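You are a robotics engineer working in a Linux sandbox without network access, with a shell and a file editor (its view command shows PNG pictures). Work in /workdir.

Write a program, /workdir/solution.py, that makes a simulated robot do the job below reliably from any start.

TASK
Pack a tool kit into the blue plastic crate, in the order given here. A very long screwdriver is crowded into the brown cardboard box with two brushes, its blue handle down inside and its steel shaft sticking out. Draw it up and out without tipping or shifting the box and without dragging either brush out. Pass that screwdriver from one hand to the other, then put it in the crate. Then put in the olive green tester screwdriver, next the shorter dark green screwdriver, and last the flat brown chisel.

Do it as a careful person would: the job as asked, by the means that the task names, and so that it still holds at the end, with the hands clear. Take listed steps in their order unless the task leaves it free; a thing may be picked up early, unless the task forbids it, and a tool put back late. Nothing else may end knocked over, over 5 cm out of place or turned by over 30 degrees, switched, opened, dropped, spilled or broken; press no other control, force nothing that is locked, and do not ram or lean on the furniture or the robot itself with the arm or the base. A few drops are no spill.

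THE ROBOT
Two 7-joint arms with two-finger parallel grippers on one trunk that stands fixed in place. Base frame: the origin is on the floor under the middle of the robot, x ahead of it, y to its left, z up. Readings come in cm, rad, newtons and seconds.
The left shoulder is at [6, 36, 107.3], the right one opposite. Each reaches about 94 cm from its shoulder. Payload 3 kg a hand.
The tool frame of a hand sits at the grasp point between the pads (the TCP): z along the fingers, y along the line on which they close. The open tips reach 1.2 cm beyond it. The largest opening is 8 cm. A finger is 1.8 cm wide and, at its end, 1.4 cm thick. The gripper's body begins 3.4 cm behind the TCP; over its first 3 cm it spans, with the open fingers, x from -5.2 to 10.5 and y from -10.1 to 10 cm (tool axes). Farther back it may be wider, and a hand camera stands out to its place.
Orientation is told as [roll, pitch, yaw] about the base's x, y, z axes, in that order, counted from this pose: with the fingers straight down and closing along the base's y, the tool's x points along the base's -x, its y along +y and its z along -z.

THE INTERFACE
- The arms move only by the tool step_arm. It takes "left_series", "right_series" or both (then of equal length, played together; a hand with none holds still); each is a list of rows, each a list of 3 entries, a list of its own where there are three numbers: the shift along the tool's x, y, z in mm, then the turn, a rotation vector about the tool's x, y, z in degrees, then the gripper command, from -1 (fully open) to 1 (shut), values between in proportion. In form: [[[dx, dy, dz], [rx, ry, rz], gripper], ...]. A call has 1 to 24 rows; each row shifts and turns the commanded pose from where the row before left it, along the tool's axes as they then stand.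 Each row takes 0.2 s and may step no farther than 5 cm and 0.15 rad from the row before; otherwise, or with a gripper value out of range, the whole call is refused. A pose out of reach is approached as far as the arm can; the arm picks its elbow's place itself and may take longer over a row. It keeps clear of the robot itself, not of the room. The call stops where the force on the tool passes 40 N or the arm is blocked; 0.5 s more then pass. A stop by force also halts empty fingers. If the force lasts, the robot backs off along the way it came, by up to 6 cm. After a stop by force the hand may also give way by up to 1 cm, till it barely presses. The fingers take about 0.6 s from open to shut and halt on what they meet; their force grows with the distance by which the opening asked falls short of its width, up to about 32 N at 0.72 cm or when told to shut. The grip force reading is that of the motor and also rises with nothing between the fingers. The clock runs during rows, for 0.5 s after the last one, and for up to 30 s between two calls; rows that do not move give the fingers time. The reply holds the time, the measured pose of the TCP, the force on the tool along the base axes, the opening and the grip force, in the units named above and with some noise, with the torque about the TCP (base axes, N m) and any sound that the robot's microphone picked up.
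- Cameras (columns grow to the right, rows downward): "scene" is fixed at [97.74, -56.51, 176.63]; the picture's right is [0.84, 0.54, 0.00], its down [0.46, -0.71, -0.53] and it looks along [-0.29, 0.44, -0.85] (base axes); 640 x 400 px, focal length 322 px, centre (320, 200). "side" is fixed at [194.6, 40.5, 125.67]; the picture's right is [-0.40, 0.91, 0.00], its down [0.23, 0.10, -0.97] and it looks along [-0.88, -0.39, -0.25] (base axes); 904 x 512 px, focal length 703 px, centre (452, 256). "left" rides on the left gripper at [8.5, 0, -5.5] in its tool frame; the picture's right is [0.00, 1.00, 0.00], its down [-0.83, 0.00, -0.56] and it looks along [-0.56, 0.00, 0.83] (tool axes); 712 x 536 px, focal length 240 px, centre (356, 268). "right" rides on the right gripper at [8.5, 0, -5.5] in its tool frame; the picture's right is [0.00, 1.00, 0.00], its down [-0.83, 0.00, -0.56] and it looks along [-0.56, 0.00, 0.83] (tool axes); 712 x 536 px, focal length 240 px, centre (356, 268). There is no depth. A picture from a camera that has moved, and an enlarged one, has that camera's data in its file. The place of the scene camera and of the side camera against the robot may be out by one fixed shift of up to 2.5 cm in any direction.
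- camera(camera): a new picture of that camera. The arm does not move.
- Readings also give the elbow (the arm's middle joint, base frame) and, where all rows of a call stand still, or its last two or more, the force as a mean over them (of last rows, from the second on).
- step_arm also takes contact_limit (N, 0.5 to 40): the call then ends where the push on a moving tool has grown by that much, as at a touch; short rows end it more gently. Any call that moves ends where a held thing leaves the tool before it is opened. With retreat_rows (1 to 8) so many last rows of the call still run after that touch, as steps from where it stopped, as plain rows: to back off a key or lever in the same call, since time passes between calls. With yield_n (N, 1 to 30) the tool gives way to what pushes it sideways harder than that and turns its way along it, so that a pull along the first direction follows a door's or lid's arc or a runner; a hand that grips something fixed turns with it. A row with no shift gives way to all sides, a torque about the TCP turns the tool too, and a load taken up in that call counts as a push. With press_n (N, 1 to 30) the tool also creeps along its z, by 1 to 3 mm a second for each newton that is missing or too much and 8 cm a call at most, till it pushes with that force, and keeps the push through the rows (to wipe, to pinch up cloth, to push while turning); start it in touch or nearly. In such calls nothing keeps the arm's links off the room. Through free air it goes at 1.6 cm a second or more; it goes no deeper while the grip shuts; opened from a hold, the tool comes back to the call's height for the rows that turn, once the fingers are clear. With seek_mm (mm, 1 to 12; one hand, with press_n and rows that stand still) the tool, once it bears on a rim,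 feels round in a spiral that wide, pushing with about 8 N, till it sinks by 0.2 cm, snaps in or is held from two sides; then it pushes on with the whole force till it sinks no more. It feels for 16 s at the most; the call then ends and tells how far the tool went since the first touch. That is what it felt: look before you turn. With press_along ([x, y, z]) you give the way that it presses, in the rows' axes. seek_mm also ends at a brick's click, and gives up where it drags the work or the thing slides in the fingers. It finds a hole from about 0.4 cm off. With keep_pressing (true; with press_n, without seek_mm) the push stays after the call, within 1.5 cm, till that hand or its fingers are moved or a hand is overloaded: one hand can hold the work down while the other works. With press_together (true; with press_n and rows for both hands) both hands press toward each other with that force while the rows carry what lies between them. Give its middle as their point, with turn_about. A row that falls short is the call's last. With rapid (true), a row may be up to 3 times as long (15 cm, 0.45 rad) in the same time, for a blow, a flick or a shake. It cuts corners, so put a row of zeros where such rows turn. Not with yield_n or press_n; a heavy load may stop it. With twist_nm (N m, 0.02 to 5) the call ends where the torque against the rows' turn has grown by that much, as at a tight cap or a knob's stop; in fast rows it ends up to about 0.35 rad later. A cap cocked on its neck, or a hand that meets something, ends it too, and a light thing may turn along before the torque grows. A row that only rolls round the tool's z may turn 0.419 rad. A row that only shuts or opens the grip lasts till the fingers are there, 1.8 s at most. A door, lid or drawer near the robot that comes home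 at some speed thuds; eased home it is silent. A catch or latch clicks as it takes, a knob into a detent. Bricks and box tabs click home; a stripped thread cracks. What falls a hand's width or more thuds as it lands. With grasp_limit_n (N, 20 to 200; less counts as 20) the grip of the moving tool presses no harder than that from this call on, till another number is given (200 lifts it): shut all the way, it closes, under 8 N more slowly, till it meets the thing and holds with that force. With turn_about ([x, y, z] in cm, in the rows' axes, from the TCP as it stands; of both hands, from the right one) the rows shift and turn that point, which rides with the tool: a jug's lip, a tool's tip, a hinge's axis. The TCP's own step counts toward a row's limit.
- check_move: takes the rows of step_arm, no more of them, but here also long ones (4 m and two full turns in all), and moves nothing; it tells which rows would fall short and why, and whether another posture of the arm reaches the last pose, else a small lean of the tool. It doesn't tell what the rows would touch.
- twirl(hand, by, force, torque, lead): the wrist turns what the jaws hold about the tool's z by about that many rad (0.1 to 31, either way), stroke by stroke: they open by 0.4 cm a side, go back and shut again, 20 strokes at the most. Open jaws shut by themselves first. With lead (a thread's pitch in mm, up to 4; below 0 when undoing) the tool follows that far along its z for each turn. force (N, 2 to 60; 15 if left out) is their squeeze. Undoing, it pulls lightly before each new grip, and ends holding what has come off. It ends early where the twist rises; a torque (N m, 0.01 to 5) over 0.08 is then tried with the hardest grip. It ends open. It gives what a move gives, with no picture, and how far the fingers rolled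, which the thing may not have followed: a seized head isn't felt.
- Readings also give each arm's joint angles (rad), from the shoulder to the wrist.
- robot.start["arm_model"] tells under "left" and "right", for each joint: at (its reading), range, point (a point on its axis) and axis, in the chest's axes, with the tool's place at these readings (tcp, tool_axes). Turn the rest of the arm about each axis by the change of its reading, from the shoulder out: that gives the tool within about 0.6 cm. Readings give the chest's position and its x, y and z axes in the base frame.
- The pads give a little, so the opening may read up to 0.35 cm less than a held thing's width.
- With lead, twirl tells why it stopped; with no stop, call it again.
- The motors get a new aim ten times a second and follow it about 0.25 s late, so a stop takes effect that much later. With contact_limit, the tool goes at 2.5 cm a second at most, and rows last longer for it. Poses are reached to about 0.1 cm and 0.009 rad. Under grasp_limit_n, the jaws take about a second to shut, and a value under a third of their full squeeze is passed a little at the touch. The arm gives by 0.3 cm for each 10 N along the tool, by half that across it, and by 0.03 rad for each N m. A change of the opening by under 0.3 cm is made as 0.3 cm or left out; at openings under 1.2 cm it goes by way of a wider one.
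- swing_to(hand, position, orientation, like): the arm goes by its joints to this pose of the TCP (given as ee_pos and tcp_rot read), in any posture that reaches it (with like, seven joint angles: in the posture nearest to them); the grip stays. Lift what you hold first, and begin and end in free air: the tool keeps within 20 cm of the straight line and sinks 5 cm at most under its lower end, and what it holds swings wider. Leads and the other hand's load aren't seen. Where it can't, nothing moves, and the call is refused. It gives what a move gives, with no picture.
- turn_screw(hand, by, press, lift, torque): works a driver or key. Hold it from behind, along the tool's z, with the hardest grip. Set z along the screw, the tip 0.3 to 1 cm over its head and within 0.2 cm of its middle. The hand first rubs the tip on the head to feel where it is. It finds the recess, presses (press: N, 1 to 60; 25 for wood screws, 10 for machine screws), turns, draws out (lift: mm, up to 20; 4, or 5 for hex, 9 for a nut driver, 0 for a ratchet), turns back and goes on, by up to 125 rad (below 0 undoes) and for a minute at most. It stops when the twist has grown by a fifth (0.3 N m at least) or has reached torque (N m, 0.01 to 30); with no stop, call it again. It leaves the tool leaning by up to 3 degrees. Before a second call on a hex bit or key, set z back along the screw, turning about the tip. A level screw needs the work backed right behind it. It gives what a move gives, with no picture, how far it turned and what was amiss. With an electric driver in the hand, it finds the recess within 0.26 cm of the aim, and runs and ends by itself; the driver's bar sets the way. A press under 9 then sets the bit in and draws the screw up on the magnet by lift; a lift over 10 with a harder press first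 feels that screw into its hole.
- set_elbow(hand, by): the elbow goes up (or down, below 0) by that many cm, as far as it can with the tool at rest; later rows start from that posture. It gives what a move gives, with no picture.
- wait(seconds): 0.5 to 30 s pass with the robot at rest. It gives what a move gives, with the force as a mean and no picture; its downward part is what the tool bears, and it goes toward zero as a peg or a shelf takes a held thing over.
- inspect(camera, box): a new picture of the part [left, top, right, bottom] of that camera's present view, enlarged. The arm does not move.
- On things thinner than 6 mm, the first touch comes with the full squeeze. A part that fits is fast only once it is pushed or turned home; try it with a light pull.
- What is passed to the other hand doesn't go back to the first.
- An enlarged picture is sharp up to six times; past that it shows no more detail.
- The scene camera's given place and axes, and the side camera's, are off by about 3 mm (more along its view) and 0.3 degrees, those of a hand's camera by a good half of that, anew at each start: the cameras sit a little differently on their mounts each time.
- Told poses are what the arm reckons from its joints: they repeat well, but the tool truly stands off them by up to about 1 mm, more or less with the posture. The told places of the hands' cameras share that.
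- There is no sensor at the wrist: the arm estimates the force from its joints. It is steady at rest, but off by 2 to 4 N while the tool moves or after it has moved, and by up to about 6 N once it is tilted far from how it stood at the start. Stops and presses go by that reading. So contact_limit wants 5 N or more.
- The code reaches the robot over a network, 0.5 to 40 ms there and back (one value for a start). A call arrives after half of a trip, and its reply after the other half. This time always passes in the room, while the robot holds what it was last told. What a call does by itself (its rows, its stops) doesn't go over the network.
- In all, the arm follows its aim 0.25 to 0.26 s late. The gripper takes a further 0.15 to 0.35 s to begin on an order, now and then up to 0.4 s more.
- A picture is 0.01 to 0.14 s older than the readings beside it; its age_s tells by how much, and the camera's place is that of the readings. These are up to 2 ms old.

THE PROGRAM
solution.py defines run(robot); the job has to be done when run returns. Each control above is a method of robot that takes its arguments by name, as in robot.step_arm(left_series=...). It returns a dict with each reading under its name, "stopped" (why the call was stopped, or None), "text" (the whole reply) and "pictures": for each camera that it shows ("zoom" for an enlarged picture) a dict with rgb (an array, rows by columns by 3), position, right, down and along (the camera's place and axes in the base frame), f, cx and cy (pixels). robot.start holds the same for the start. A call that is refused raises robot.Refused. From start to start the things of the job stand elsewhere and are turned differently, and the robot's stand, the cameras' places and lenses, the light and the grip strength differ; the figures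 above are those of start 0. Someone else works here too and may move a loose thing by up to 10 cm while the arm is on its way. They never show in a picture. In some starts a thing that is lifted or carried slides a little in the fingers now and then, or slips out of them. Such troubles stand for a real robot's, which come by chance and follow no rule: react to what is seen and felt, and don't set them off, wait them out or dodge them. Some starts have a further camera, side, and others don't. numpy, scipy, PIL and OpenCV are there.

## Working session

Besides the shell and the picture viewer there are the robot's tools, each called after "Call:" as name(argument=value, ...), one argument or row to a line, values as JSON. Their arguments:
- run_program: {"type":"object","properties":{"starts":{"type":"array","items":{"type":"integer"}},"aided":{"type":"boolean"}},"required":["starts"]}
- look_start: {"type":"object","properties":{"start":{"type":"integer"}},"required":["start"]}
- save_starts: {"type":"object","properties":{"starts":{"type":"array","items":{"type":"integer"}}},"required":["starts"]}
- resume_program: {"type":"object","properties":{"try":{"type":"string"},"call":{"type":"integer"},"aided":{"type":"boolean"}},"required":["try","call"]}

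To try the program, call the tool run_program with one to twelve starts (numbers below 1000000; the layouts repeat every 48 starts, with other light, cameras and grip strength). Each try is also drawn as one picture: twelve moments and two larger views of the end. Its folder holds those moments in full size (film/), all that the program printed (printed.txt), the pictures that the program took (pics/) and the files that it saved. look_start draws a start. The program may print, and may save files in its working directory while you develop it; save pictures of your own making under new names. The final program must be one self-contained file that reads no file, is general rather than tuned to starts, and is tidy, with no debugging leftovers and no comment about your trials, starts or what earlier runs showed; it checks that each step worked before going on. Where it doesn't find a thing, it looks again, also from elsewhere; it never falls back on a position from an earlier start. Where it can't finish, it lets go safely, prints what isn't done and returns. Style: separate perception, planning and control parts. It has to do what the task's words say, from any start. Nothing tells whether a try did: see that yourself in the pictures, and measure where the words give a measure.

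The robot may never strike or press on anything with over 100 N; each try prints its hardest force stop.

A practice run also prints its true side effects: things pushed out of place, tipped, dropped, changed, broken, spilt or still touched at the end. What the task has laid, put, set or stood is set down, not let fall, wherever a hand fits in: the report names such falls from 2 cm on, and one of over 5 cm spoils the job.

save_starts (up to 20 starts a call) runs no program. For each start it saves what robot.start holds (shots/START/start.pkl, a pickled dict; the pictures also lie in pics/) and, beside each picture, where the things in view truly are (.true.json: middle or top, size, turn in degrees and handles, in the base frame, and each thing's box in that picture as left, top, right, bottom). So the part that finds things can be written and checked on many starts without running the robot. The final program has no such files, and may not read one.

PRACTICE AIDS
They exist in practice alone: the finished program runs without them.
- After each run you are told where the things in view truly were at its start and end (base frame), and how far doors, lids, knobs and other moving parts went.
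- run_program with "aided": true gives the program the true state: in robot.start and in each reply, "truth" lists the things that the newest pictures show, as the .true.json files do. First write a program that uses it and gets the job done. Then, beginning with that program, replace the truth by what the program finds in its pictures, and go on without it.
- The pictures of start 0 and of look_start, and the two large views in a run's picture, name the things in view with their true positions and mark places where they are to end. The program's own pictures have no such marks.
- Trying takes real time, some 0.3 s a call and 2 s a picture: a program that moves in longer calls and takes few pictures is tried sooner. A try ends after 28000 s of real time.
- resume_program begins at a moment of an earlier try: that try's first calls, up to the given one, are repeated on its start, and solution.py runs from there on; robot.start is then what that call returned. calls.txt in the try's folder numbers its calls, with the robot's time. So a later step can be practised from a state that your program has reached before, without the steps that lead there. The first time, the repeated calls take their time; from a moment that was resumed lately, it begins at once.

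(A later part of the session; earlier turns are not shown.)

```bash
cd /workdir && cat src/e_job.py
```

```text
# =============================================================================
# The job
# =============================================================================

PARKING = {hand: hand_pose((50, side * 52, 121), -side * 0.5, -0.2) for hand, side in SIDE.items()}
SURVEY = {"left": hand_pose((66, 14, 120), 0, 0.05), "right": hand_pose((66, -26, 120), 0, 0.05)}
SURVEY_CROSS = np.array([(5.5, 0, 0), (0, 4, 0), (-4, 0, 0), (0, -6, 0), (0, 0, 0)])
SURVEY_SHIFTS = np.array([(0, 0, 0), (-3, 6, -2), (-6, -4, 4)])
MOST_STEPS = 30
MOST_REPEATS = 5
MOST_NUDGES = 3
MOST_STRAY = 16.0
AWKWARD = 16.0


class Job:
    """Packs the kit tool by tool; after a setback it looks again and goes on from what it finds."""

    def __init__(self, robot):
        self.rig = Rig(robot)
        self.room = self.planner = self.crate_in_scene = None
        self.scene, self.overviews = self.rig.first_views["scene"], []
        self.packer = self.packer_grips = self.hold = self.doubted = None
        self.last_seen = {}
        self.survey_shifts = itertools.cycle(SURVEY_SHIFTS)
        self.passed = False
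        self.relaid, self.nudges, self.dead_ends, self.packed = set(), Counter(), Counter(), []

    # ---- looking ------------------------------------------------------------

    def survey_from(self, shift):
        views = {hand: [] for hand in SIDE}
        for step in SURVEY_CROSS:
            self.rig.glide({hand: shifted(SURVEY[hand], shift + step) for hand in SIDE})
            self.rig.settle()
            for hand in SIDE:
                views[hand].append(self.rig.look(hand))
        points, colours = zip(*(stereo_cloud(cross[-1], cross[:-1]) for cross in views.values()))
        self.overviews = views["left"][::2] + views["right"][-1:]
        return build_room(np.vstack(points), np.vstack(colours), self.overviews)

    def survey(self):
        """Builds the room's model and notes where the tools lie."""
        rig, earlier = self.rig, self.room
        for shift in itertools.islice(self.survey_shifts, len(SURVEY_SHIFTS)):
            try:
                self.room = room = self.survey_from(shift)
                break
            except Setback as setback:
                print(f"Survey: {setback}; looking from elsewhere.")
        else:
            raise Halt("the bench with the crate was not found")
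        self.planner = Planner(rig.arms, room, rig.mishaps)
        self.packer = self.packer or ("left" if room.crate[1, 3] > 0 else "right")
        self.crate_in_scene = seek_crate(self.scene, room.crate, 4, rise=2.5)[0]
        views = [rig.look_closely(hand, patch(np.r_[rig.tcp(hand)[:2, 3], room.level], (25, 28))) for hand in SIDE]
        for tool in KIT:
            if tool in self.packed:
                room.tools[tool] = earlier.tools[tool]
            else:
                self.note(tool, sight_tool(views, room, tool, np.array([60, 0, room.level]), np.array([40, 55])))
        room.set_clutter(true_clutter(room))
        if LONG not in room.tools and self.note(LONG, sight_standing(self.overviews, room, LONG)) is not None:
            room.set_clutter(room.clutter[LONG.distance(room.tools[LONG], room.clutter) > 2.5])

    def survey_again(self):
        """Builds the room's model anew, from another place."""
        self.crate_moved()
        for hand in SIDE:
            self.travel(hand, SURVEY[hand])
            self.rig.grip(hand, FULL_OPENING)
        self.survey()

    def crate_moved(self):
        """Follows the crate in the scene camera; tells whether it stands elsewhere than it did."""
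        view, before = self.rig.look("scene"), self.crate_in_scene
        T = follow_crate(view, self.scene, before)
        if T is None:
            return False
        self.room.move_crate(self.room.crate @ inverse(before) @ T)
        self.scene, self.crate_in_scene = view, T
        print("The crate has been moved.")
        return True

    def note(self, tool, sightings):
        """Enters the best sighting of a tool in the room's model, or strikes the tool from it."""
        self.room.tools.pop(tool, None)
        if sightings and sightings[0].score > LEAST_SCORE:
            self.room.tools[tool] = sightings[0].pose
            self.last_seen[tool] = tool.point(sightings[0].pose)
        return self.room.tools.get(tool)

    def look_over(self, target, eyes):
        """A view down on a place, from whichever hand has the better way to it."""
        rig, options = self.rig, []
        for hand in SIDE:
            with suppress(Setback):
                T, price = self.planner.overlook(hand, rig.tcp(hand), target, rig.body(OTHER[hand]), eyes)
                options.append((price, hand, T))
        if not options:
            raise Setback("no hand can look at the place")
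        _, hand, T = min(options, key=lambda option: option[0])
        self.travel(hand, T)
        rig.grip(hand, FULL_OPENING)
        view = rig.look_closely(hand, patch(target, (24, 24)))
        eyes.append(view.eye)
        return view

    def locate(self, tool):
        """Where a tool lies; if that is not known, the hands look for it from place to place."""
        eyes, last_seen = [], self.last_seen.get(tool)
        if tool is LONG and tool not in self.room.tools and last_seen is not None and self.room.over_box(last_seen, 3):
            self.survey_again()
        for target in self.planner.search_places(last_seen):
            if tool in self.room.tools:
                break
            with suppress(Setback):
                self.note(tool, sight_tool([self.look_over(target, eyes)], self.room, tool, target, 28))
        if tool not in self.room.tools:
            self.survey_again()
        elif last_seen is None:
            self.room.set_clutter(true_clutter(self.room))
        if tool not in self.room.tools:
            raise Halt(f"the {tool.name} was not found")
        return self.room.tools[tool]

    def watch(self, tcp):
        """Takes the free hand to where it sees the held tool from the side, with its hand at tcp."""
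        rig, hand = self.rig, self.hold.hand
        watcher, bodies = OTHER[hand], np.vstack([rig.body(hand), rig.arms[hand].body(tcp)])
        self.travel(watcher, self.planner.side_view(rig.tcp(watcher), self.hold, tcp, bodies))

    def review_grip(self):
        """Has the free hand's camera measure how the held tool sits, if need be from a better
        place; tells whether that has changed."""
        rig, hold = self.rig, self.hold
        tcp = rig.tcp(hold.hand)
        ends, margin = carry(tcp, hold.ends()), 3 + 0.2 * hold.lever
        for again in (False, True):
            if again:
                self.watch(tcp)
            view = rig.look_closely(OTHER[hold.hand], corners(ends.min(0) - margin, ends.max(0) + margin))
            sighting = sight_held(view, hold, tcp)
            self.check_hold()
            if sighting.score > SURE_SCORE and sighting.shown > 0.2:
                self.hold = Hold(hold.hand, hold.tool, inverse(tcp) @ sighting.pose)
                break
        return np.linalg.norm(self.hold.ends() - hold.ends(), axis=1).max() > 1.2

    # ---- moving -------------------------------------------------------------

    def holds(self, hand):
        return self.hold is not None and self.hold.hand == hand

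    def check_hold(self):
        """Makes sure that the fingers still hold the tool."""
        hold = self.hold
        if hold and self.rig.opening(hold.hand) < 0.5 * min(width for _, _, width in hold.tool.grips):
            self.last_seen[hold.tool] = hold.tool.point(self.rig.tcp(hold.hand) @ hold.grip, hold.tool.balance)
            self.hold = None
            raise Setback(f"the {hold.tool.name} slipped out of the {hold.hand} hand")

    def route(self, hand, goal):
        rig, other = self.rig, self.rig.body(OTHER[hand])
        if self.holds(OTHER[hand]):
            other = np.vstack([other, self.hold.balls(rig.tcp(OTHER[hand]))])
        opening = max(rig.opening(hand), rig.asked[hand])
        return self.planner.route(hand, rig.tcp(hand), goal, opening, self.hold if self.holds(hand) else None, other)

    def follow(self, hand, route):
        for T in route:
            self.rig.glide({hand: T}, 0.8 if self.holds(hand) else 1.0)
            self.check_hold()
            if self.rig.stray(hand) > MOST_STRAY:
                raise Setback(f"the {hand} elbow has strayed")
            self.rig.lift_elbow(hand)

    def travel(self, hand, goal):
        """Takes a hand to a goal by a clear route; the other hand makes way if it has to."""
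        if np.sum(gap(self.rig.tcp(hand), goal)) > 0.05:
            try:
                route = self.route(hand, goal)
            except Setback:
                self.park(OTHER[hand])
                route = self.route(hand, goal)
            self.follow(hand, route)

    def park(self, hand):
        """Takes an empty hand out of the way."""
        if not self.holds(hand) and gap(self.rig.tcp(hand), PARKING[hand])[0] > 2:
            self.follow(hand, self.route(hand, PARKING[hand]))

    # ---- the steps ----------------------------------------------------------

    def hand_for(self, tool):
        """The hand that has to take a tool up for its next step."""
        return OTHER[self.packer] if tool is LONG and not self.passed else self.packer

    def purpose(self, tool):
        """What a tool is taken up for: the bounds of that step's parameters, and its cost for a hold."""
        planner = self.planner
        if self.hand_for(tool) == self.packer:
            return planner.stow_bounds(tool), planner.stow_cost
        self.packer_grips = grips = planner.stowing_grips(self.packer, tool)
        return planner.MEETING_BOUNDS, lambda hold, p: planner.meeting_cost(hold, grips, p)

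    def choose_plan(self, tool, T):
        """The way to take a tool, for its next step or for laying it nearer;
        if there is none, the way to push it out into the open."""
        planner, hand = self.planner, self.hand_for(tool)
        if T[2, 0] > 0.5:
            return planner.draw(hand, tool, T, *self.purpose(tool))
        best, price = None, np.inf
        with suppress(Setback):
            best, price = planner.pick(hand, tool, T, *self.purpose(tool))
        if price < 5:
            return best
        price -= planner.stowing_grips(self.packer, tool)[1].min()
        helpers = (hand,) if tool is LONG and self.passed else SIDE
        for helper in () if best and tool in self.relaid else helpers:
            with suppress(Setback):
                pick, cost = planner.relay(helper, tool, T, hand)
                if cost < price:
                    best, price = pick, cost
        if best and price > AWKWARD and self.nudges[tool] < MOST_NUDGES:
            with suppress(Setback):
                return planner.nudge(helpers, tool, T)
        return best or planner.nudge(helpers, tool, T)

    def last_look(self, hand, tool, T):
        """Makes sure that a tool still lies at T, by the fingers; a second look at the same place overrules it."""
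        view = self.rig.look(hand)
        there = fit_lying(view, view.clear, self.room, tool, T)
        overruled = self.doubted is not None and gap(self.doubted, T)[0] < 1.0
        self.doubted = None
        if there.shown > 0.15 and there.edges < LEAST_EDGES and not overruled:
            self.doubted = T
            raise Setback(f"the {tool.name} no longer lies by the fingers")

    def approach(self, plan, expected):
        """Brings the fingers down to a tool and tells how it lies and how much higher the bench was felt;
        or None if a close look shows that the plan no longer suits it."""
        rig, room, hand, tool = self.rig, self.room, plan.hand, plan.tool
        self.park(OTHER[hand])
        rig.asked[hand] = float(plan.opening)
        self.travel(hand, backed(plan.aim(expected, room.floor(tool.point(expected))), STAND_OFF))
        T = self.note(tool, sight_again(rig.look(hand), room, tool, expected))
        if T is None:
            raise Setback(f"the {tool.name} is not where it was seen")
        if tool.flat and T[:3, 0] @ expected[:3, 0] < 0:
            T = T @ pose(spin(EZ, np.pi), tool.length * EX)
        T = self.planner.adapt(plan, expected, T)
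        if T is None:
            return None
        aim = plan.aim(T, room.floor(tool.point(T)))
        rig.glide({hand: backed(aim, STAND_OFF - 2)})
        error = rig.touch_down(hand, shifted(aim, -SKIM * EZ))
        if error is not None:
            rig.glide({hand: shifted(rig.tcp(hand), SKIM * EZ)})
        self.last_look(hand, tool, shifted(T, (error or 0.0) * EZ))
        return T, error or 0.0

    def take_up(self, pick, T, error):
        """Shuts the fingers on the tool that lies between them and lifts it."""
        rig, room, hand, tool = self.rig, self.room, pick.hand, pick.tool
        hold = pick.grasp(T, room.floor(tool.point(T)))[1]
        rig.pinch(hand, hold.width, 0.5 + 4 * abs(pick.way[3]))
        self.hold = hold
        del room.tools[tool]
        room.relevel(error)
        rig.creep(hand, shifted(rig.tcp(hand), LIFT * EZ))
        if pick.relay:
            self.lay_nearer()

    def push(self, nudge, T):
        """Pushes the tool that lies by the finger; where it ends up has to be seen."""
        rig, hand = self.rig, nudge.hand
        del self.room.tools[nudge.tool]
        self.nudges[nudge.tool] += 1
        rig.creep(hand, shifted(rig.tcp(hand), nudge.stroke(T, self.room.level)[2] + SKIM * EZ), np.inf)
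        rig.creep(hand, backed(rig.tcp(hand), STAND_OFF))

    def draw_out(self, draw, expected):
        """Takes the tool that stands in the box by its shaft, frees it from the rim and draws it up
        along its length, bit by bit; if the box or a brush comes along, it lets the tool down again."""
        rig, room, hand, tool = self.rig, self.room, draw.hand, draw.tool
        height = self.planner.drawing_height()
        self.park(OTHER[hand])
        rig.asked[hand] = draw.opening
        self.travel(hand, backed(draw.stages(expected, height)[0][0], STAND_OFF))
        T = self.note(tool, [fit_standing([rig.look(hand), *self.overviews], room, tool, expected)])
        if T is None:
            raise Setback(f"the {tool.name} is not where it was seen")
        (aim, freed, drawn), hold = draw.stages(T, height)
        rig.creep(hand, aim, 0.6)
        rig.pinch(hand, hold.width, 0.45)
        self.hold, before = hold, rig.look("scene")
        del room.tools[tool]
        rim = carry(room.box, np.vstack(rectangle_sides(*BOX_SIZE[:2], 0)) @ np.eye(2, 3) + BOX_SIZE * EZ)
        watched = np.vstack([rim, room.box_contents()])
        for place in np.linspace(freed, drawn, 4):
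            if not rig.creep(hand, place, np.inf) or not unchanged(rig.look("scene"), before, watched):
                rig.mishaps.append(freed)
                rig.creep(hand, freed, np.inf)
                rig.creep(hand, aim, np.inf)
                rig.grip(hand, draw.opening)
                self.hold = None
                rig.creep(hand, backed(rig.tcp(hand), STAND_OFF))
                raise Setback(f"the {tool.name} caught on the box or on a brush")

    def fetch(self, tool):
        """Takes a tool up, or pushes it to where it can be taken."""
        expected = self.locate(tool)
        try:
            plan = self.choose_plan(tool, expected)
        except Setback:
            del self.room.tools[tool]
            self.dead_ends[tool] += 1
            if self.dead_ends[tool] % 3 == 2:
                self.survey_again()
            raise
        if isinstance(plan, Draw):
            return self.draw_out(plan, expected)
        reached = self.approach(plan, expected)
        if reached and isinstance(plan, Pick):
            self.take_up(plan, *reached)
        elif reached:
            self.push(plan, reached[0])

    def hand_over(self):
        """Passes the held tool to the other hand."""
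        rig, planned = self.rig, self.hold
        giver, taker = planned.hand, OTHER[planned.hand]
        giving, taking, taken = self.planner.meet(planned, self.packer_grips, rig.tcp(giver))
        opening = float(taken.width + 3.5)
        if separation(rig.body(taker), place_balls(giving, HAND)) < 15:
            self.park(taker)
        self.travel(giver, giving)
        rig.asked[taker] = opening
        self.travel(taker, backed(taking, STAND_OFF))
        self.review_grip()
        aim = rig.tcp(giver) @ self.hold.grip @ inverse(giving @ planned.grip) @ taking
        if gap(aim, taking)[0] > 4:
            return
        self.travel(taker, backed(aim, STAND_OFF - 2))
        rig.creep(taker, aim, 0.6)
        self.check_hold()
        try:
            rig.pinch(taker, taken.width, 0.45)
        except Setback:
            rig.creep(taker, backed(aim, STAND_OFF))
            raise
        self.hold, self.passed = taken, True
        rig.grip(giver, planned.width + 3.5)
        rig.creep(giver, backed(rig.tcp(giver), STAND_OFF))
        self.check_hold()

    def release(self, rise):
        """Lets go of the tool, which rests on something, and rises; tells where it should now lie."""
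        rig, hand, tool = self.rig, self.hold.hand, self.hold.tool
        self.check_hold()
        T = rig.tcp(hand) @ self.hold.grip
        rig.grip(hand, self.hold.width + RELEASE_GAP)
        self.hold = None
        self.last_seen[tool] = middle = tool.point(T)
        self.room.tools[tool] = tool.lying_at(middle, heading(T), self.room.floor(middle))
        rig.creep(hand, shifted(rig.tcp(hand), rise * EZ))
        return self.room.tools[tool]

    def set_down(self, berth):
        """Lowers the held tool to its berth and lets go; tells where it should now lie."""
        rig, hand = self.rig, self.hold.hand
        if berth.gap > 0.3:
            rig.creep(hand, berth.tcp, 1.0)
        elif rig.touch_down(hand, shifted(berth.tcp, -berth.gap * EZ), 1.2) is not None:
            rig.glide({hand: shifted(rig.tcp(hand), (SKIM + abs(berth.tcp[2, 1]) * RELEASE_GAP / 2) * EZ)})
        return self.release(berth.rise)

    def lay_nearer(self):
        """Lays the held tool on the open bench, where the hand that needs it can take it well."""
        hand, tool = self.hold.hand, self.hold.tool
        berth = self.planner.rest(self.hold, self.rig.tcp(hand), self.hand_for(tool))
        self.travel(hand, shifted(berth.tcp, berth.rise * EZ))
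        self.relaid.add(tool)
        self.set_down(berth)

    def stow(self):
        """Lays the held tool in the crate and makes sure that it lies there."""
        rig, room, hand, tool = self.rig, self.room, self.hold.hand, self.hold.tool
        self.crate_moved()
        try:
            berth = self.planner.stow(self.hold, rig.tcp(hand))
        except Setback:
            return self.lay_nearer()
        entry = shifted(berth.tcp, berth.rise * EZ)
        if tool is LONG:
            self.watch(entry)
        self.travel(hand, entry)
        if self.crate_moved() or (tool is LONG and self.review_grip()):
            return
        expected = self.set_down(berth)
        self.note(tool, sight_again(rig.look(hand), room, tool, expected))
        if self.crate_moved():
            room.tools.pop(tool, None)
        if room.in_crate(tool.point(self.locate(tool))):
            self.packed.append(tool)

    def untangle(self, hand):
        """Brings an arm whose elbow has strayed back to its usual posture, stretched out high over the bench."""
        rig = self.rig
        self.park(OTHER[hand])
        high = rig.tcp(hand)
        high[2, 3] = max(high[2, 3], self.room.level + 40)
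        rig.creep(hand, high, np.inf)
        rig.unwind(hand)
        rig.glide({hand: hand_pose((72, SIDE[hand] * 26, high[2, 3]), coordinates(rig.tcp(hand))[5])})
        rig.lift_elbow(hand)
        rig.resume_posture(hand)

    def recover(self):
        """After a setback, draws the empty hands back from whatever they are near."""
        if self.hold:
            with suppress(Setback):
                self.rig.grip(self.hold.hand, 0)
                self.check_hold()
        for hand in SIDE:
            T = self.rig.tcp(hand)
            if not self.holds(hand) and T[2, 3] < self.room.level + 6:
                with suppress(Setback):
                    self.rig.grip(hand, max(self.rig.opening(hand), self.rig.asked[hand]))
                    self.rig.creep(hand, shifted(T, 6 * EZ) if self.room.in_crate(T[:3, 3]) else backed(T, 8))
            if self.rig.stray(hand) > MOST_STRAY:
                with suppress(Setback):
                    self.untangle(hand)

    def advance(self, tool):
        """Takes the next step with a tool."""
        if self.hold is None:
            self.fetch(tool)
        elif self.hold.hand != self.hand_for(tool):
            self.lay_nearer()
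        elif self.hold.hand == self.packer:
            self.stow()
        else:
            self.hand_over()

    def pack(self, tool):
        """Takes steps with a tool till it has been seen to lie in the crate."""
        setbacks = Counter()
        for _ in range(MOST_STEPS):
            try:
                self.advance(tool)
            except Setback as setback:
                print(f"Setback: {setback}.")
                setbacks[str(setback)] += 1
                self.recover()
            if tool in self.packed:
                print(f"The {tool.name} is in the crate.")
                return
            if max(setbacks.values(), default=0) > MOST_REPEATS:
                break
        if self.hold or self.hand_for(tool) != self.packer or not self.room.in_crate(tool.point(self.locate(tool))):
            raise Halt(f"the {tool.name} could not be packed")
        print(f"The {tool.name} lies in the crate as it fell; no hand can take it up to set it down again.")
        self.packed.append(tool)

    def lower_here(self):
        """Sets the held tool down on whatever is under it."""
        hand, tcp = self.hold.hand, self.rig.tcp(self.hold.hand)
        height = self.planner.headroom(np.vstack([self.hold.balls(tcp), self.rig.body(hand)]))
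        self.rig.touch_down(hand, shifted(tcp, -height * EZ), np.inf)
        self.rig.glide({hand: shifted(self.rig.tcp(hand), 3 * SKIM * EZ)})
        self.release(2 * LIFT)

    def finish(self):
        """Sets down what is still held and takes the hands out of the way."""
        for way in (self.lay_nearer, self.lower_here):
            if self.hold:
                with suppress(Setback):
                    way()
        for hand in (*SIDE, *SIDE):
            with suppress(Setback):
                self.park(hand)


def run(robot):
    job = Job(robot)
    try:
        job.survey()
        for tool in KIT:
            job.pack(tool)
    except (Halt, Setback) as reason:
        print(f"Stopped: {reason}.")
        print("Not packed: " + ", ".join(tool.name for tool in KIT if tool not in job.packed) + ".")
    if job.planner:
        job.finish()
```

```bash
cd /workdir && cat src/b_perception.py | sed -n 1,380p
```

```text
# =============================================================================
# Perception
# =============================================================================

def ramp(x, low, high):
    return np.clip((x - low) / (high - low), 0, 1)


def sample(image, pixels):
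    """Bilinear values of an image at pixels (..., 2)."""
    grid = pixels.reshape(pixels.shape[0], -1, 2).astype(np.float32)
    values = cv2.remap(image, grid, None, cv2.INTER_LINEAR, borderMode=cv2.BORDER_CONSTANT)
    return values.reshape(pixels.shape[:-1] + image.shape[2:])


def chroma(log_rgb):
    """Green against magenta, and blue against red, of logarithmic RGB values (..., 3)."""
    r, g, b = np.moveaxis(log_rgb, -1, 0)
    return 2 * g - r - b, b - r


def colour_match(log_rgb, name):
    """How well white-balanced logarithmic RGB values fit a colour, from 0 to 1."""
    green, blue = chroma(log_rgb)
    if name == "blue":
        return ramp(blue, 0.22, 0.45) * ramp(green, 0.05, -0.08)
    if name == "deep blue":
        return ramp(blue, 0.78, 1.04)
    if name == "green":
        return ramp(green, 0.08, 0.24) * ramp(blue, 0.05, 0.17)
    if name == "olive":
        return ramp(green, 0.08, 0.2) * ramp(blue, 0.19, 0.07)
    return ramp(green, -0.06, 0.0) * ramp(green, 0.2, 0.12) * ramp(blue, 0.02, -0.08)


def colour_cast(view):
    """A camera's tint, taken from the grey surfaces that fill most of a wide view."""
    tints = np.c_[chroma(view.log[::4, ::4][view.clear[::4, ::4] > 0])]
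    grey = np.array([0.05, -0.2])
    for radius in (0.35, 0.25, 0.15, 0.12, 0.12):
        distances = np.linalg.norm(tints - grey, axis=1)
        grey = np.median(tints[distances <= max(radius, np.percentile(distances, 5))], axis=0)
    return np.array([-grey[1], grey[0], grey[1]], np.float32) / 2


class View:
    """A picture with its camera, and a mask of the pixels that the robot does not hide."""

    def __init__(self, picture, cast=0.0):
        self.rgb = np.asarray(picture["rgb"])
        self.eye = np.asarray(picture["position"], float)
        self.focal = float(picture["f"])
        lens = [[self.focal, 0, picture["cx"] - 0.5], [0, self.focal, picture["cy"] - 0.5], [0, 0, 1]]
        self.matrix = np.array(lens) @ np.array([picture[k] for k in ("right", "down", "along")])
        self.size = self.rgb.shape[1::-1]
        self.log = np.log(cv2.GaussianBlur(self.rgb.astype(np.float32), (0, 0), 0.7) + 12) - cast
        self.clear = np.ones(self.rgb.shape[:2], np.float32)

    def project(self, points):
        p = (points - self.eye) @ self.matrix.T
        return p[..., :2] / np.maximum(p[..., 2:], 0.05)

    def depth(self, points):
        return (points - self.eye) @ self.matrix[2]

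    def homography(self, z):
        """Maps (x, y) on the level z to pixels."""
        return self.matrix @ np.array([[1, 0, -self.eye[0]], [0, 1, -self.eye[1]], [0, 0, z - self.eye[2]]])

    def blank_solid(self, mask, points):
        """Clears from a mask what the convex solid with these corners covers."""
        a, b = (points[k] for k in np.triu_indices(len(points), 1))
        da, db = self.depth(a) - 0.5, self.depth(b) - 0.5
        cut = da * db < 0
        crossings = a[cut] + (b - a)[cut] * (da[cut] / (da - db)[cut])[:, None]
        ahead = np.vstack([points[self.depth(points) >= 0.5], crossings])
        if len(ahead) > 2:
            pixels = np.clip(self.project(ahead), -2e4, 2e4).astype(np.int32)
            cv2.fillConvexPoly(mask, cv2.convexHull(pixels), 0)

    def blank_balls(self, mask, balls):
        balls = balls[self.depth(balls[:, :3]) > balls[:, 3]]
        rays = balls[:, :3] - self.eye
        depths = self.depth(balls[:, :3])
        radii = self.focal * balls[:, 3] * np.linalg.norm(rays, axis=1) / depths ** 2
        for (u, v), radius in zip(self.project(balls[:, :3]), radii):
            if abs(u) < 4000 and abs(v) < 4000 and radius < 1500:
                cv2.circle(mask, (int(u), int(v)), int(radius) + 1, 0, -1)

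    def blank_hand(self, tcp, opening):
        """Masks the hand that carries this camera."""
        self.blank_solid(self.clear, carry(tcp, corners((-2.2, -10.2, -6), (2.2, 10.2, -3.4))))
        for side in (-1, 1):
            y = opening / 2
            pad = corners((-1.05, y - 0.15, -0.7), (1.05, y + 1.55, 1.3))
            root = corners((-1.2, y + 0.9, -3.6), (1.2, y + 2.8, -2.2))
            for solid in (pad, np.vstack([pad[::2], root])):
                self.blank_solid(self.clear, carry(tcp, solid * (1, side, 1)))

    def open_to_bench(self, room):
        """The mask of pixels in which neither robot, walls, box nor clutter hide the bench."""
        mask = self.clear.copy()
        high = CRATE_SIZE * (0.5, 0.5, 1)
        for axis, side in itertools.product((0, 1), (-1, 1)):
            low = -high * (1, 1, 0)
            low[axis] = high[axis] - CRATE_WALL
            self.blank_solid(mask, carry(room.crate, corners(low, high) * (side, side, 1)))
        if room.box is not None:
            high = BOX_SIZE * (0.5, 0.5, 1)
            self.blank_solid(mask, carry(room.box, corners(-high * (1, 1, 0), high)))
        points = bulky_clutter(room)
        points = points[::1 + len(points) // 6000]
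        self.blank_balls(mask, np.c_[points, np.full(len(points), 0.5)])
        return mask


class Chart:
    """A grid of square cells on a level; rows run along y, columns along x."""

    def __init__(self, low, high, cell):
        self.low, self.cell = np.asarray(low, float), cell
        self.size = tuple(np.ceil((np.asarray(high) - low) / cell).astype(int))

    def warp(self, view, image, z):
        to_level = [[self.cell, 0, self.low[0]], [0, self.cell, self.low[1]], [0, 0, 1]]
        out = cv2.warpPerspective(image, view.homography(z) @ to_level, self.size,
                                  flags=cv2.INTER_LINEAR | cv2.WARP_INVERSE_MAP)
        out[view.depth(self.points(z)) < 1] = 0
        return out

    def points(self, z):
        rows, columns = np.indices(self.size[::-1])
        return np.dstack([self.place(np.dstack([columns, rows])), np.full(rows.shape, z)])

    def place(self, cells):
        return self.low + np.asarray(cells) * self.cell

    def count(self, points):
        cells = np.round((points[:, :2] - self.low) / self.cell).astype(int)
        cells = cells[((cells >= 0) & (cells < self.size)).all(1)]
        counts = np.zeros(self.size[::-1], np.float32)
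        np.add.at(counts, (cells[:, 1], cells[:, 0]), 1)
        return counts

    def mean_over(self, image, offsets):
        """For each cell, the mean of an image at the given (x, y) offsets from it."""
        reach = int(np.abs(offsets).max() / self.cell) + 2
        kernel = Chart((-reach * self.cell,) * 2, ((reach + 0.5) * self.cell,) * 2, self.cell).count(offsets)
        return cv2.filter2D(image, -1, kernel / kernel.sum(), borderType=cv2.BORDER_CONSTANT)


def rectangle_sides(length, width, yaw, step=0.2):
    """Points along the two long and the two short sides of a rectangle."""
    rot = spin(EZ, yaw)[:2, :2]
    along, across = (np.arange(step / 2, d, step) - d / 2 for d in (length, width))
    sides = [np.c_[along, np.full_like(along, k * width / 2)] for k in (-1, 1)]
    sides += [np.c_[np.full_like(across, k * length / 2), across] for k in (-1, 1)]
    return [side @ rot.T for side in sides]


# ---- depth ------------------------------------------------------------------

def stereo_cloud(centre, around, planes=96):
    """Points and their colours, from a view and four views shifted crosswise round it."""
    def detail(view):
        return view.log - cv2.GaussianBlur(view.log, (0, 0), 4)

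    def window(image):
        return cv2.blur(cv2.transform(image, np.ones((1, 3), np.float32)), (7, 7))

    nearness = np.linspace(1 / (centre.eye[2] + 30), 1 / 15, planes)
    own = detail(centre)
    own_power = window(own * own) + 3e-4
    layers = [np.dstack([detail(view), view.clear]) for view in around]
    agreement = np.empty((planes,) + centre.clear.shape, np.float16)
    for k, z in enumerate(centre.eye[2] - 1 / nearness):
        scores = []
        for view, layer in zip(around, layers):
            moved = cv2.warpPerspective(layer, view.homography(z) @ inverse(centre.homography(z)),
                                        centre.size, flags=cv2.INTER_LINEAR | cv2.WARP_INVERSE_MAP)
            seen = cv2.cvtColor(moved, cv2.COLOR_RGBA2RGB)
            score = 2 * window(own * seen) / (own_power + window(seen * seen))
            scores.append(np.where(moved[..., 3] > 0.99, score, -1))
        agreement[k] = (np.maximum(scores[0], scores[2]) + np.maximum(scores[1], scores[3])) / 2
    peak = np.clip(agreement.argmax(0), 1, planes - 2)
    below, best, above = (np.take_along_axis(agreement, peak[None] + d, 0)[0].astype(float) for d in (-1, 0, 1))
    plane = peak + np.clip(0.5 * (below - above) / np.minimum(below - 2 * best + above, -1e-6), -0.5, 0.5)
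    rival, breadth = np.full(best.shape, -1.0), np.maximum(peak / 4.5 - 2, 3)
    for k in range(planes):
        rival = np.maximum(rival, np.where(np.abs(peak - k) > breadth, agreement[k], -1))
    sure = (best > 0.65) & (best - rival > 0.12) & (peak < planes - 2) & (centre.clear > 0)
    patches = np.where(sure, plane * 16, -16).astype(np.int16)
    cv2.filterSpeckles(patches, -16, 60, 12)
    v, u = np.nonzero(patches > 0)
    rays = np.c_[u, v, np.ones(len(u))] @ inverse(centre.matrix).T
    drop = 1 / np.interp(plane[v, u], np.arange(planes), nearness)
    downward = rays[:, 2] < -0.25 * np.linalg.norm(rays, axis=1)
    points = centre.eye + rays * (drop / np.maximum(-rays[:, 2], 1e-3))[:, None]
    return points[downward], centre.log[v, u][downward]


def find_bench(points):
    """The bench's level and its outline, counter-clockwise."""
    counts, edges = np.histogram(points[:, 2], np.arange(40, 105, 0.5))
    level = edges[ndimage.uniform_filter1d(counts, 3).argmax()]
    for _ in range(3):
        level = np.median(points[np.abs(points[:, 2] - level) < 1.2, 2])
    chart = Chart((20, -80), (125, 80), 1.0)
    filled = chart.count(points[np.abs(points[:, 2] - level) < 1.0]) > 3
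    labels, _ = ndimage.label(ndimage.binary_dilation(filled, iterations=2))
    filled &= np.bincount(labels[filled], minlength=labels.max() + 1)[labels] > 60
    if filled.sum() < 200:
        raise Setback("the bench was not found")
    cells = np.argwhere(filled)[:, ::-1].astype(np.int32)
    return level, chart.place(cv2.convexHull(cells, clockwise=False)[:, 0])


def find_rim(points, length, width):
    """Middle, yaw and covered share of the rectangle that runs best through the points."""
    chart = Chart((30, -70), (135, 75), 0.25)
    filled = np.minimum(cv2.GaussianBlur(np.minimum(chart.count(points), 2), (0, 0), 1.3), 0.8) / 0.8
    best = (-1.0, None, None)
    for yaw in np.radians(np.arange(0, 180, 1.5)):
        score = chart.mean_over(filled, np.vstack(rectangle_sides(length, width, yaw)))
        score -= 0.5 * chart.mean_over(filled, np.vstack(rectangle_sides(length + 3, width + 3, yaw)))
        _, top, _, cell = cv2.minMaxLoc(score)
        if top > best[0]:
            best = (top, chart.place(cell), yaw)
    return best


def heaps(points):
    """For each point, the number of the heap of touching points that it belongs to."""
    cells = np.round((points - points.min(0, initial=np.inf)) / Room.CELL).astype(int) // 2
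    grid = np.zeros(cells.max(0, initial=0) + 1, bool)
    grid[tuple(cells.T)] = True
    return ndimage.label(grid, np.ones((3, 3, 3)))[0][tuple(cells.T)]


def find_clutter(points, level, crate, box):
    """Points that fill all else that stands on the bench or reaches over it."""
    points = points[(points[:, 2] > level + 2.8) & (points[:, 2] < level + 45)]
    points = points[block_distance(points, crate, CRATE_SIZE) > 2.0]
    if box is not None:
        points = points[block_distance(points, box, BOX_SIZE) > 1.3]
    cells, counts = np.unique(np.round(points / Room.CELL).astype(int), axis=0, return_counts=True)
    points = cells[counts > 1] * Room.CELL
    heap = heaps(points)
    points = points[np.bincount(heap)[heap] > 12]
    overhanging = points[:, 2] > level + BOX_SIZE[2] - 3
    bottom = np.where(overhanging, points[:, 2] - 1.8, level)
    columns = [points[points[:, 2] - d >= bottom] - d * EZ for d in np.arange(0, BOX_SIZE[2], Room.CELL)]
    return np.unique(np.round(np.vstack(columns), 2), axis=0)


def bulky_clutter(room):
    """The room's clutter without the small low heaps, which hide little and may be mere glints."""
    heap = heaps(room.clutter)
    tall = np.isin(heap, heap[room.clutter[:, 2] > room.level + 6])
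    return room.clutter[tall | (np.bincount(heap)[heap] > 300)]


def true_clutter(room):
    """The room's clutter without the small heaps that glints on its tools have added."""
    heap, apart = heaps(room.clutter), room.tool_distance(room.clutter, None)
    return room.clutter[np.isin(heap, heap[apart > 5.5])]


def build_room(points, colours, views):
    """The room's model from a stereo cloud and the views that it came from."""
    level, outline = find_bench(points)
    height = points[:, 2] - level
    blue = colour_match(colours, "blue") > 0.5
    rim = blue & (np.abs(height - CRATE_SIZE[2] + 1) < 2.5)
    share, middle, yaw = find_rim(points[rim], *CRATE_SIZE[:2] - CRATE_WALL)
    if share < 0.25:
        raise Setback("the crate was not found")
    crate = pose(spin(EZ, yaw), (*middle, level))
    crate, share = fit_crate(views, crate)
    if not share > 0.3:
        raise Setback("the crate's outline does not fit")
    loose = ~(blue & within(points, crate, CRATE_SIZE, 4.0))
    handle = points[loose & blue & (height < 5)]
    if len(handle):
        loose &= (height > 5) | (spatial.cKDTree(handle).query(points, distance_upper_bound=2.0)[0] > 2.0)
    rim = loose & ~blue & (np.abs(height - BOX_SIZE[2] + 0.4) < 1.2)
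    share, middle, yaw = find_rim(points[rim], *BOX_SIZE[:2] - 0.6)
    box = fit_box(views, pose(spin(EZ, yaw), (*middle, level))) if share > 0.3 else None
    return Room(level, outline, crate, box, find_clutter(points[loose], level, crate, box))


# ---- outline fitting --------------------------------------------------------

LEAST_EDGES, SURE_EDGES = 0.28, 0.62
LEAST_SCORE, SURE_SCORE = 0.33, 0.45
BARE_SHAFT = 11.0
STEPS = 41
MIDDLE = STEPS // 2


@dataclass
class Outline:
    """Points on a thing's outline as seen from one eye."""
    points: np.ndarray
    normals: np.ndarray
    parts: np.ndarray     # which side or end each point belongs to
    tinted: np.ndarray    # whether the thing's own colour lies just inside the point


def contrast(difference):
    return np.linalg.norm(difference, axis=-1) + 1.5 * np.std(difference, axis=-1)


def edge_profiles(view, mask, line, colour, reach):
    """How much each outline point looks like an edge at each shift along its normal,
    and whether the point is in view."""
    rays = line.points - view.eye
    half = np.maximum(0.9 * np.linalg.norm(rays, axis=1)[:, None] / view.focal, max(reach / 18, 0.05))
    tangents = unit(np.cross(line.normals, rays))[:, None]
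    shifts = np.linspace(-reach, reach, STEPS)

    def look(image, across):
        places = line.points[:, None] + line.normals[:, None] * (shifts + across)[..., None]
        return sum(sample(image, view.project(places + tangents * d)) for d in (-0.15, 0, 0.15)) / 3

    step = contrast(look(view.log, -half) - look(view.log, half))
    edge = step / (step + 0.18)
    if line.tinted.any():
        inner, outer = (colour_match(look(view.log, side * 1.6 * half), colour) for side in (-1, 1))
        edge = np.where(line.tinted[:, None], (edge + np.maximum(inner - outer, 0)) / 2, edge)
    clear = look(mask, 0 * half) > 0.99
    return edge * clear, clear[:, MIDDLE] & (view.depth(line.points) > 1)


def fit_outline(views, masks, outline, colour, T, pivot, freedoms, reaches):
    """Moves the pose T within its freedoms till its outline lies on the pictures' edges.

    A freedom is a shift and a turn about the pivot, sized to the range that is searched."""
    freedoms = np.asarray(freedoms, float)
    trials = np.random.default_rng(0).normal(0, 0.45, (1500, len(freedoms)))
    for reach in reaches:
        scale = reach / reaches[0]
        tables, slopes = [], []
        for view, mask in zip(views, masks):
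            line = outline(T, view.eye)
            edge, seen = edge_profiles(view, mask, line, colour, reach)
            tables.append(edge[seen])
            slopes.append((np.c_[line.normals, np.cross(line.points - pivot, line.normals)] @ freedoms.T)[seen])
        table, slope = np.vstack(tables), np.vstack(slopes) * scale / reach * MIDDLE
        table[:, [0, -1]] = 0
        best = np.zeros(len(freedoms))
        for spread in (1.0, 0.35, 0.12):
            tried = np.vstack([best, best + trials * spread])
            index = np.clip(np.rint(tried @ slope.T).astype(int) + MIDDLE, 0, STEPS - 1)
            total = table[np.arange(len(table)), index].sum(1)
            best = tried[np.argmax(total - 0.01 * total.max() * (tried ** 2).sum(1))]
        move = best * scale @ freedoms
        T = pose(spin(move[3:]), pivot + move[:3]) @ shifted(T, -pivot)
        pivot = pivot + move[:3]
    return T


def outline_match(views, masks, outline, colour, T, slack):
    """For each part of an outline that is in view, how far its edges stand out from
    their surroundings; and the share of the outline that the first view shows."""
    shifts = np.linspace(-1.2, 1.2, STEPS)
    parts, matches, shown = [], [], []
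    for view, mask in zip(views, masks):
        line = outline(T, view.eye)
        edge, seen = edge_profiles(view, mask, line, colour, 1.2)
        match = edge[:, np.abs(shifts) < slack].max(1) - 0.7 * edge[:, shifts > slack + 0.4].mean(1)
        parts.append(line.parts[seen])
        matches.append(match[seen])
        shown.append(seen.mean())
    parts, matches = np.concatenate(parts), np.concatenate(matches)
    return {k: matches[parts == k].mean() for k in np.unique(parts) if np.sum(parts == k) > 2}, shown[0]
```

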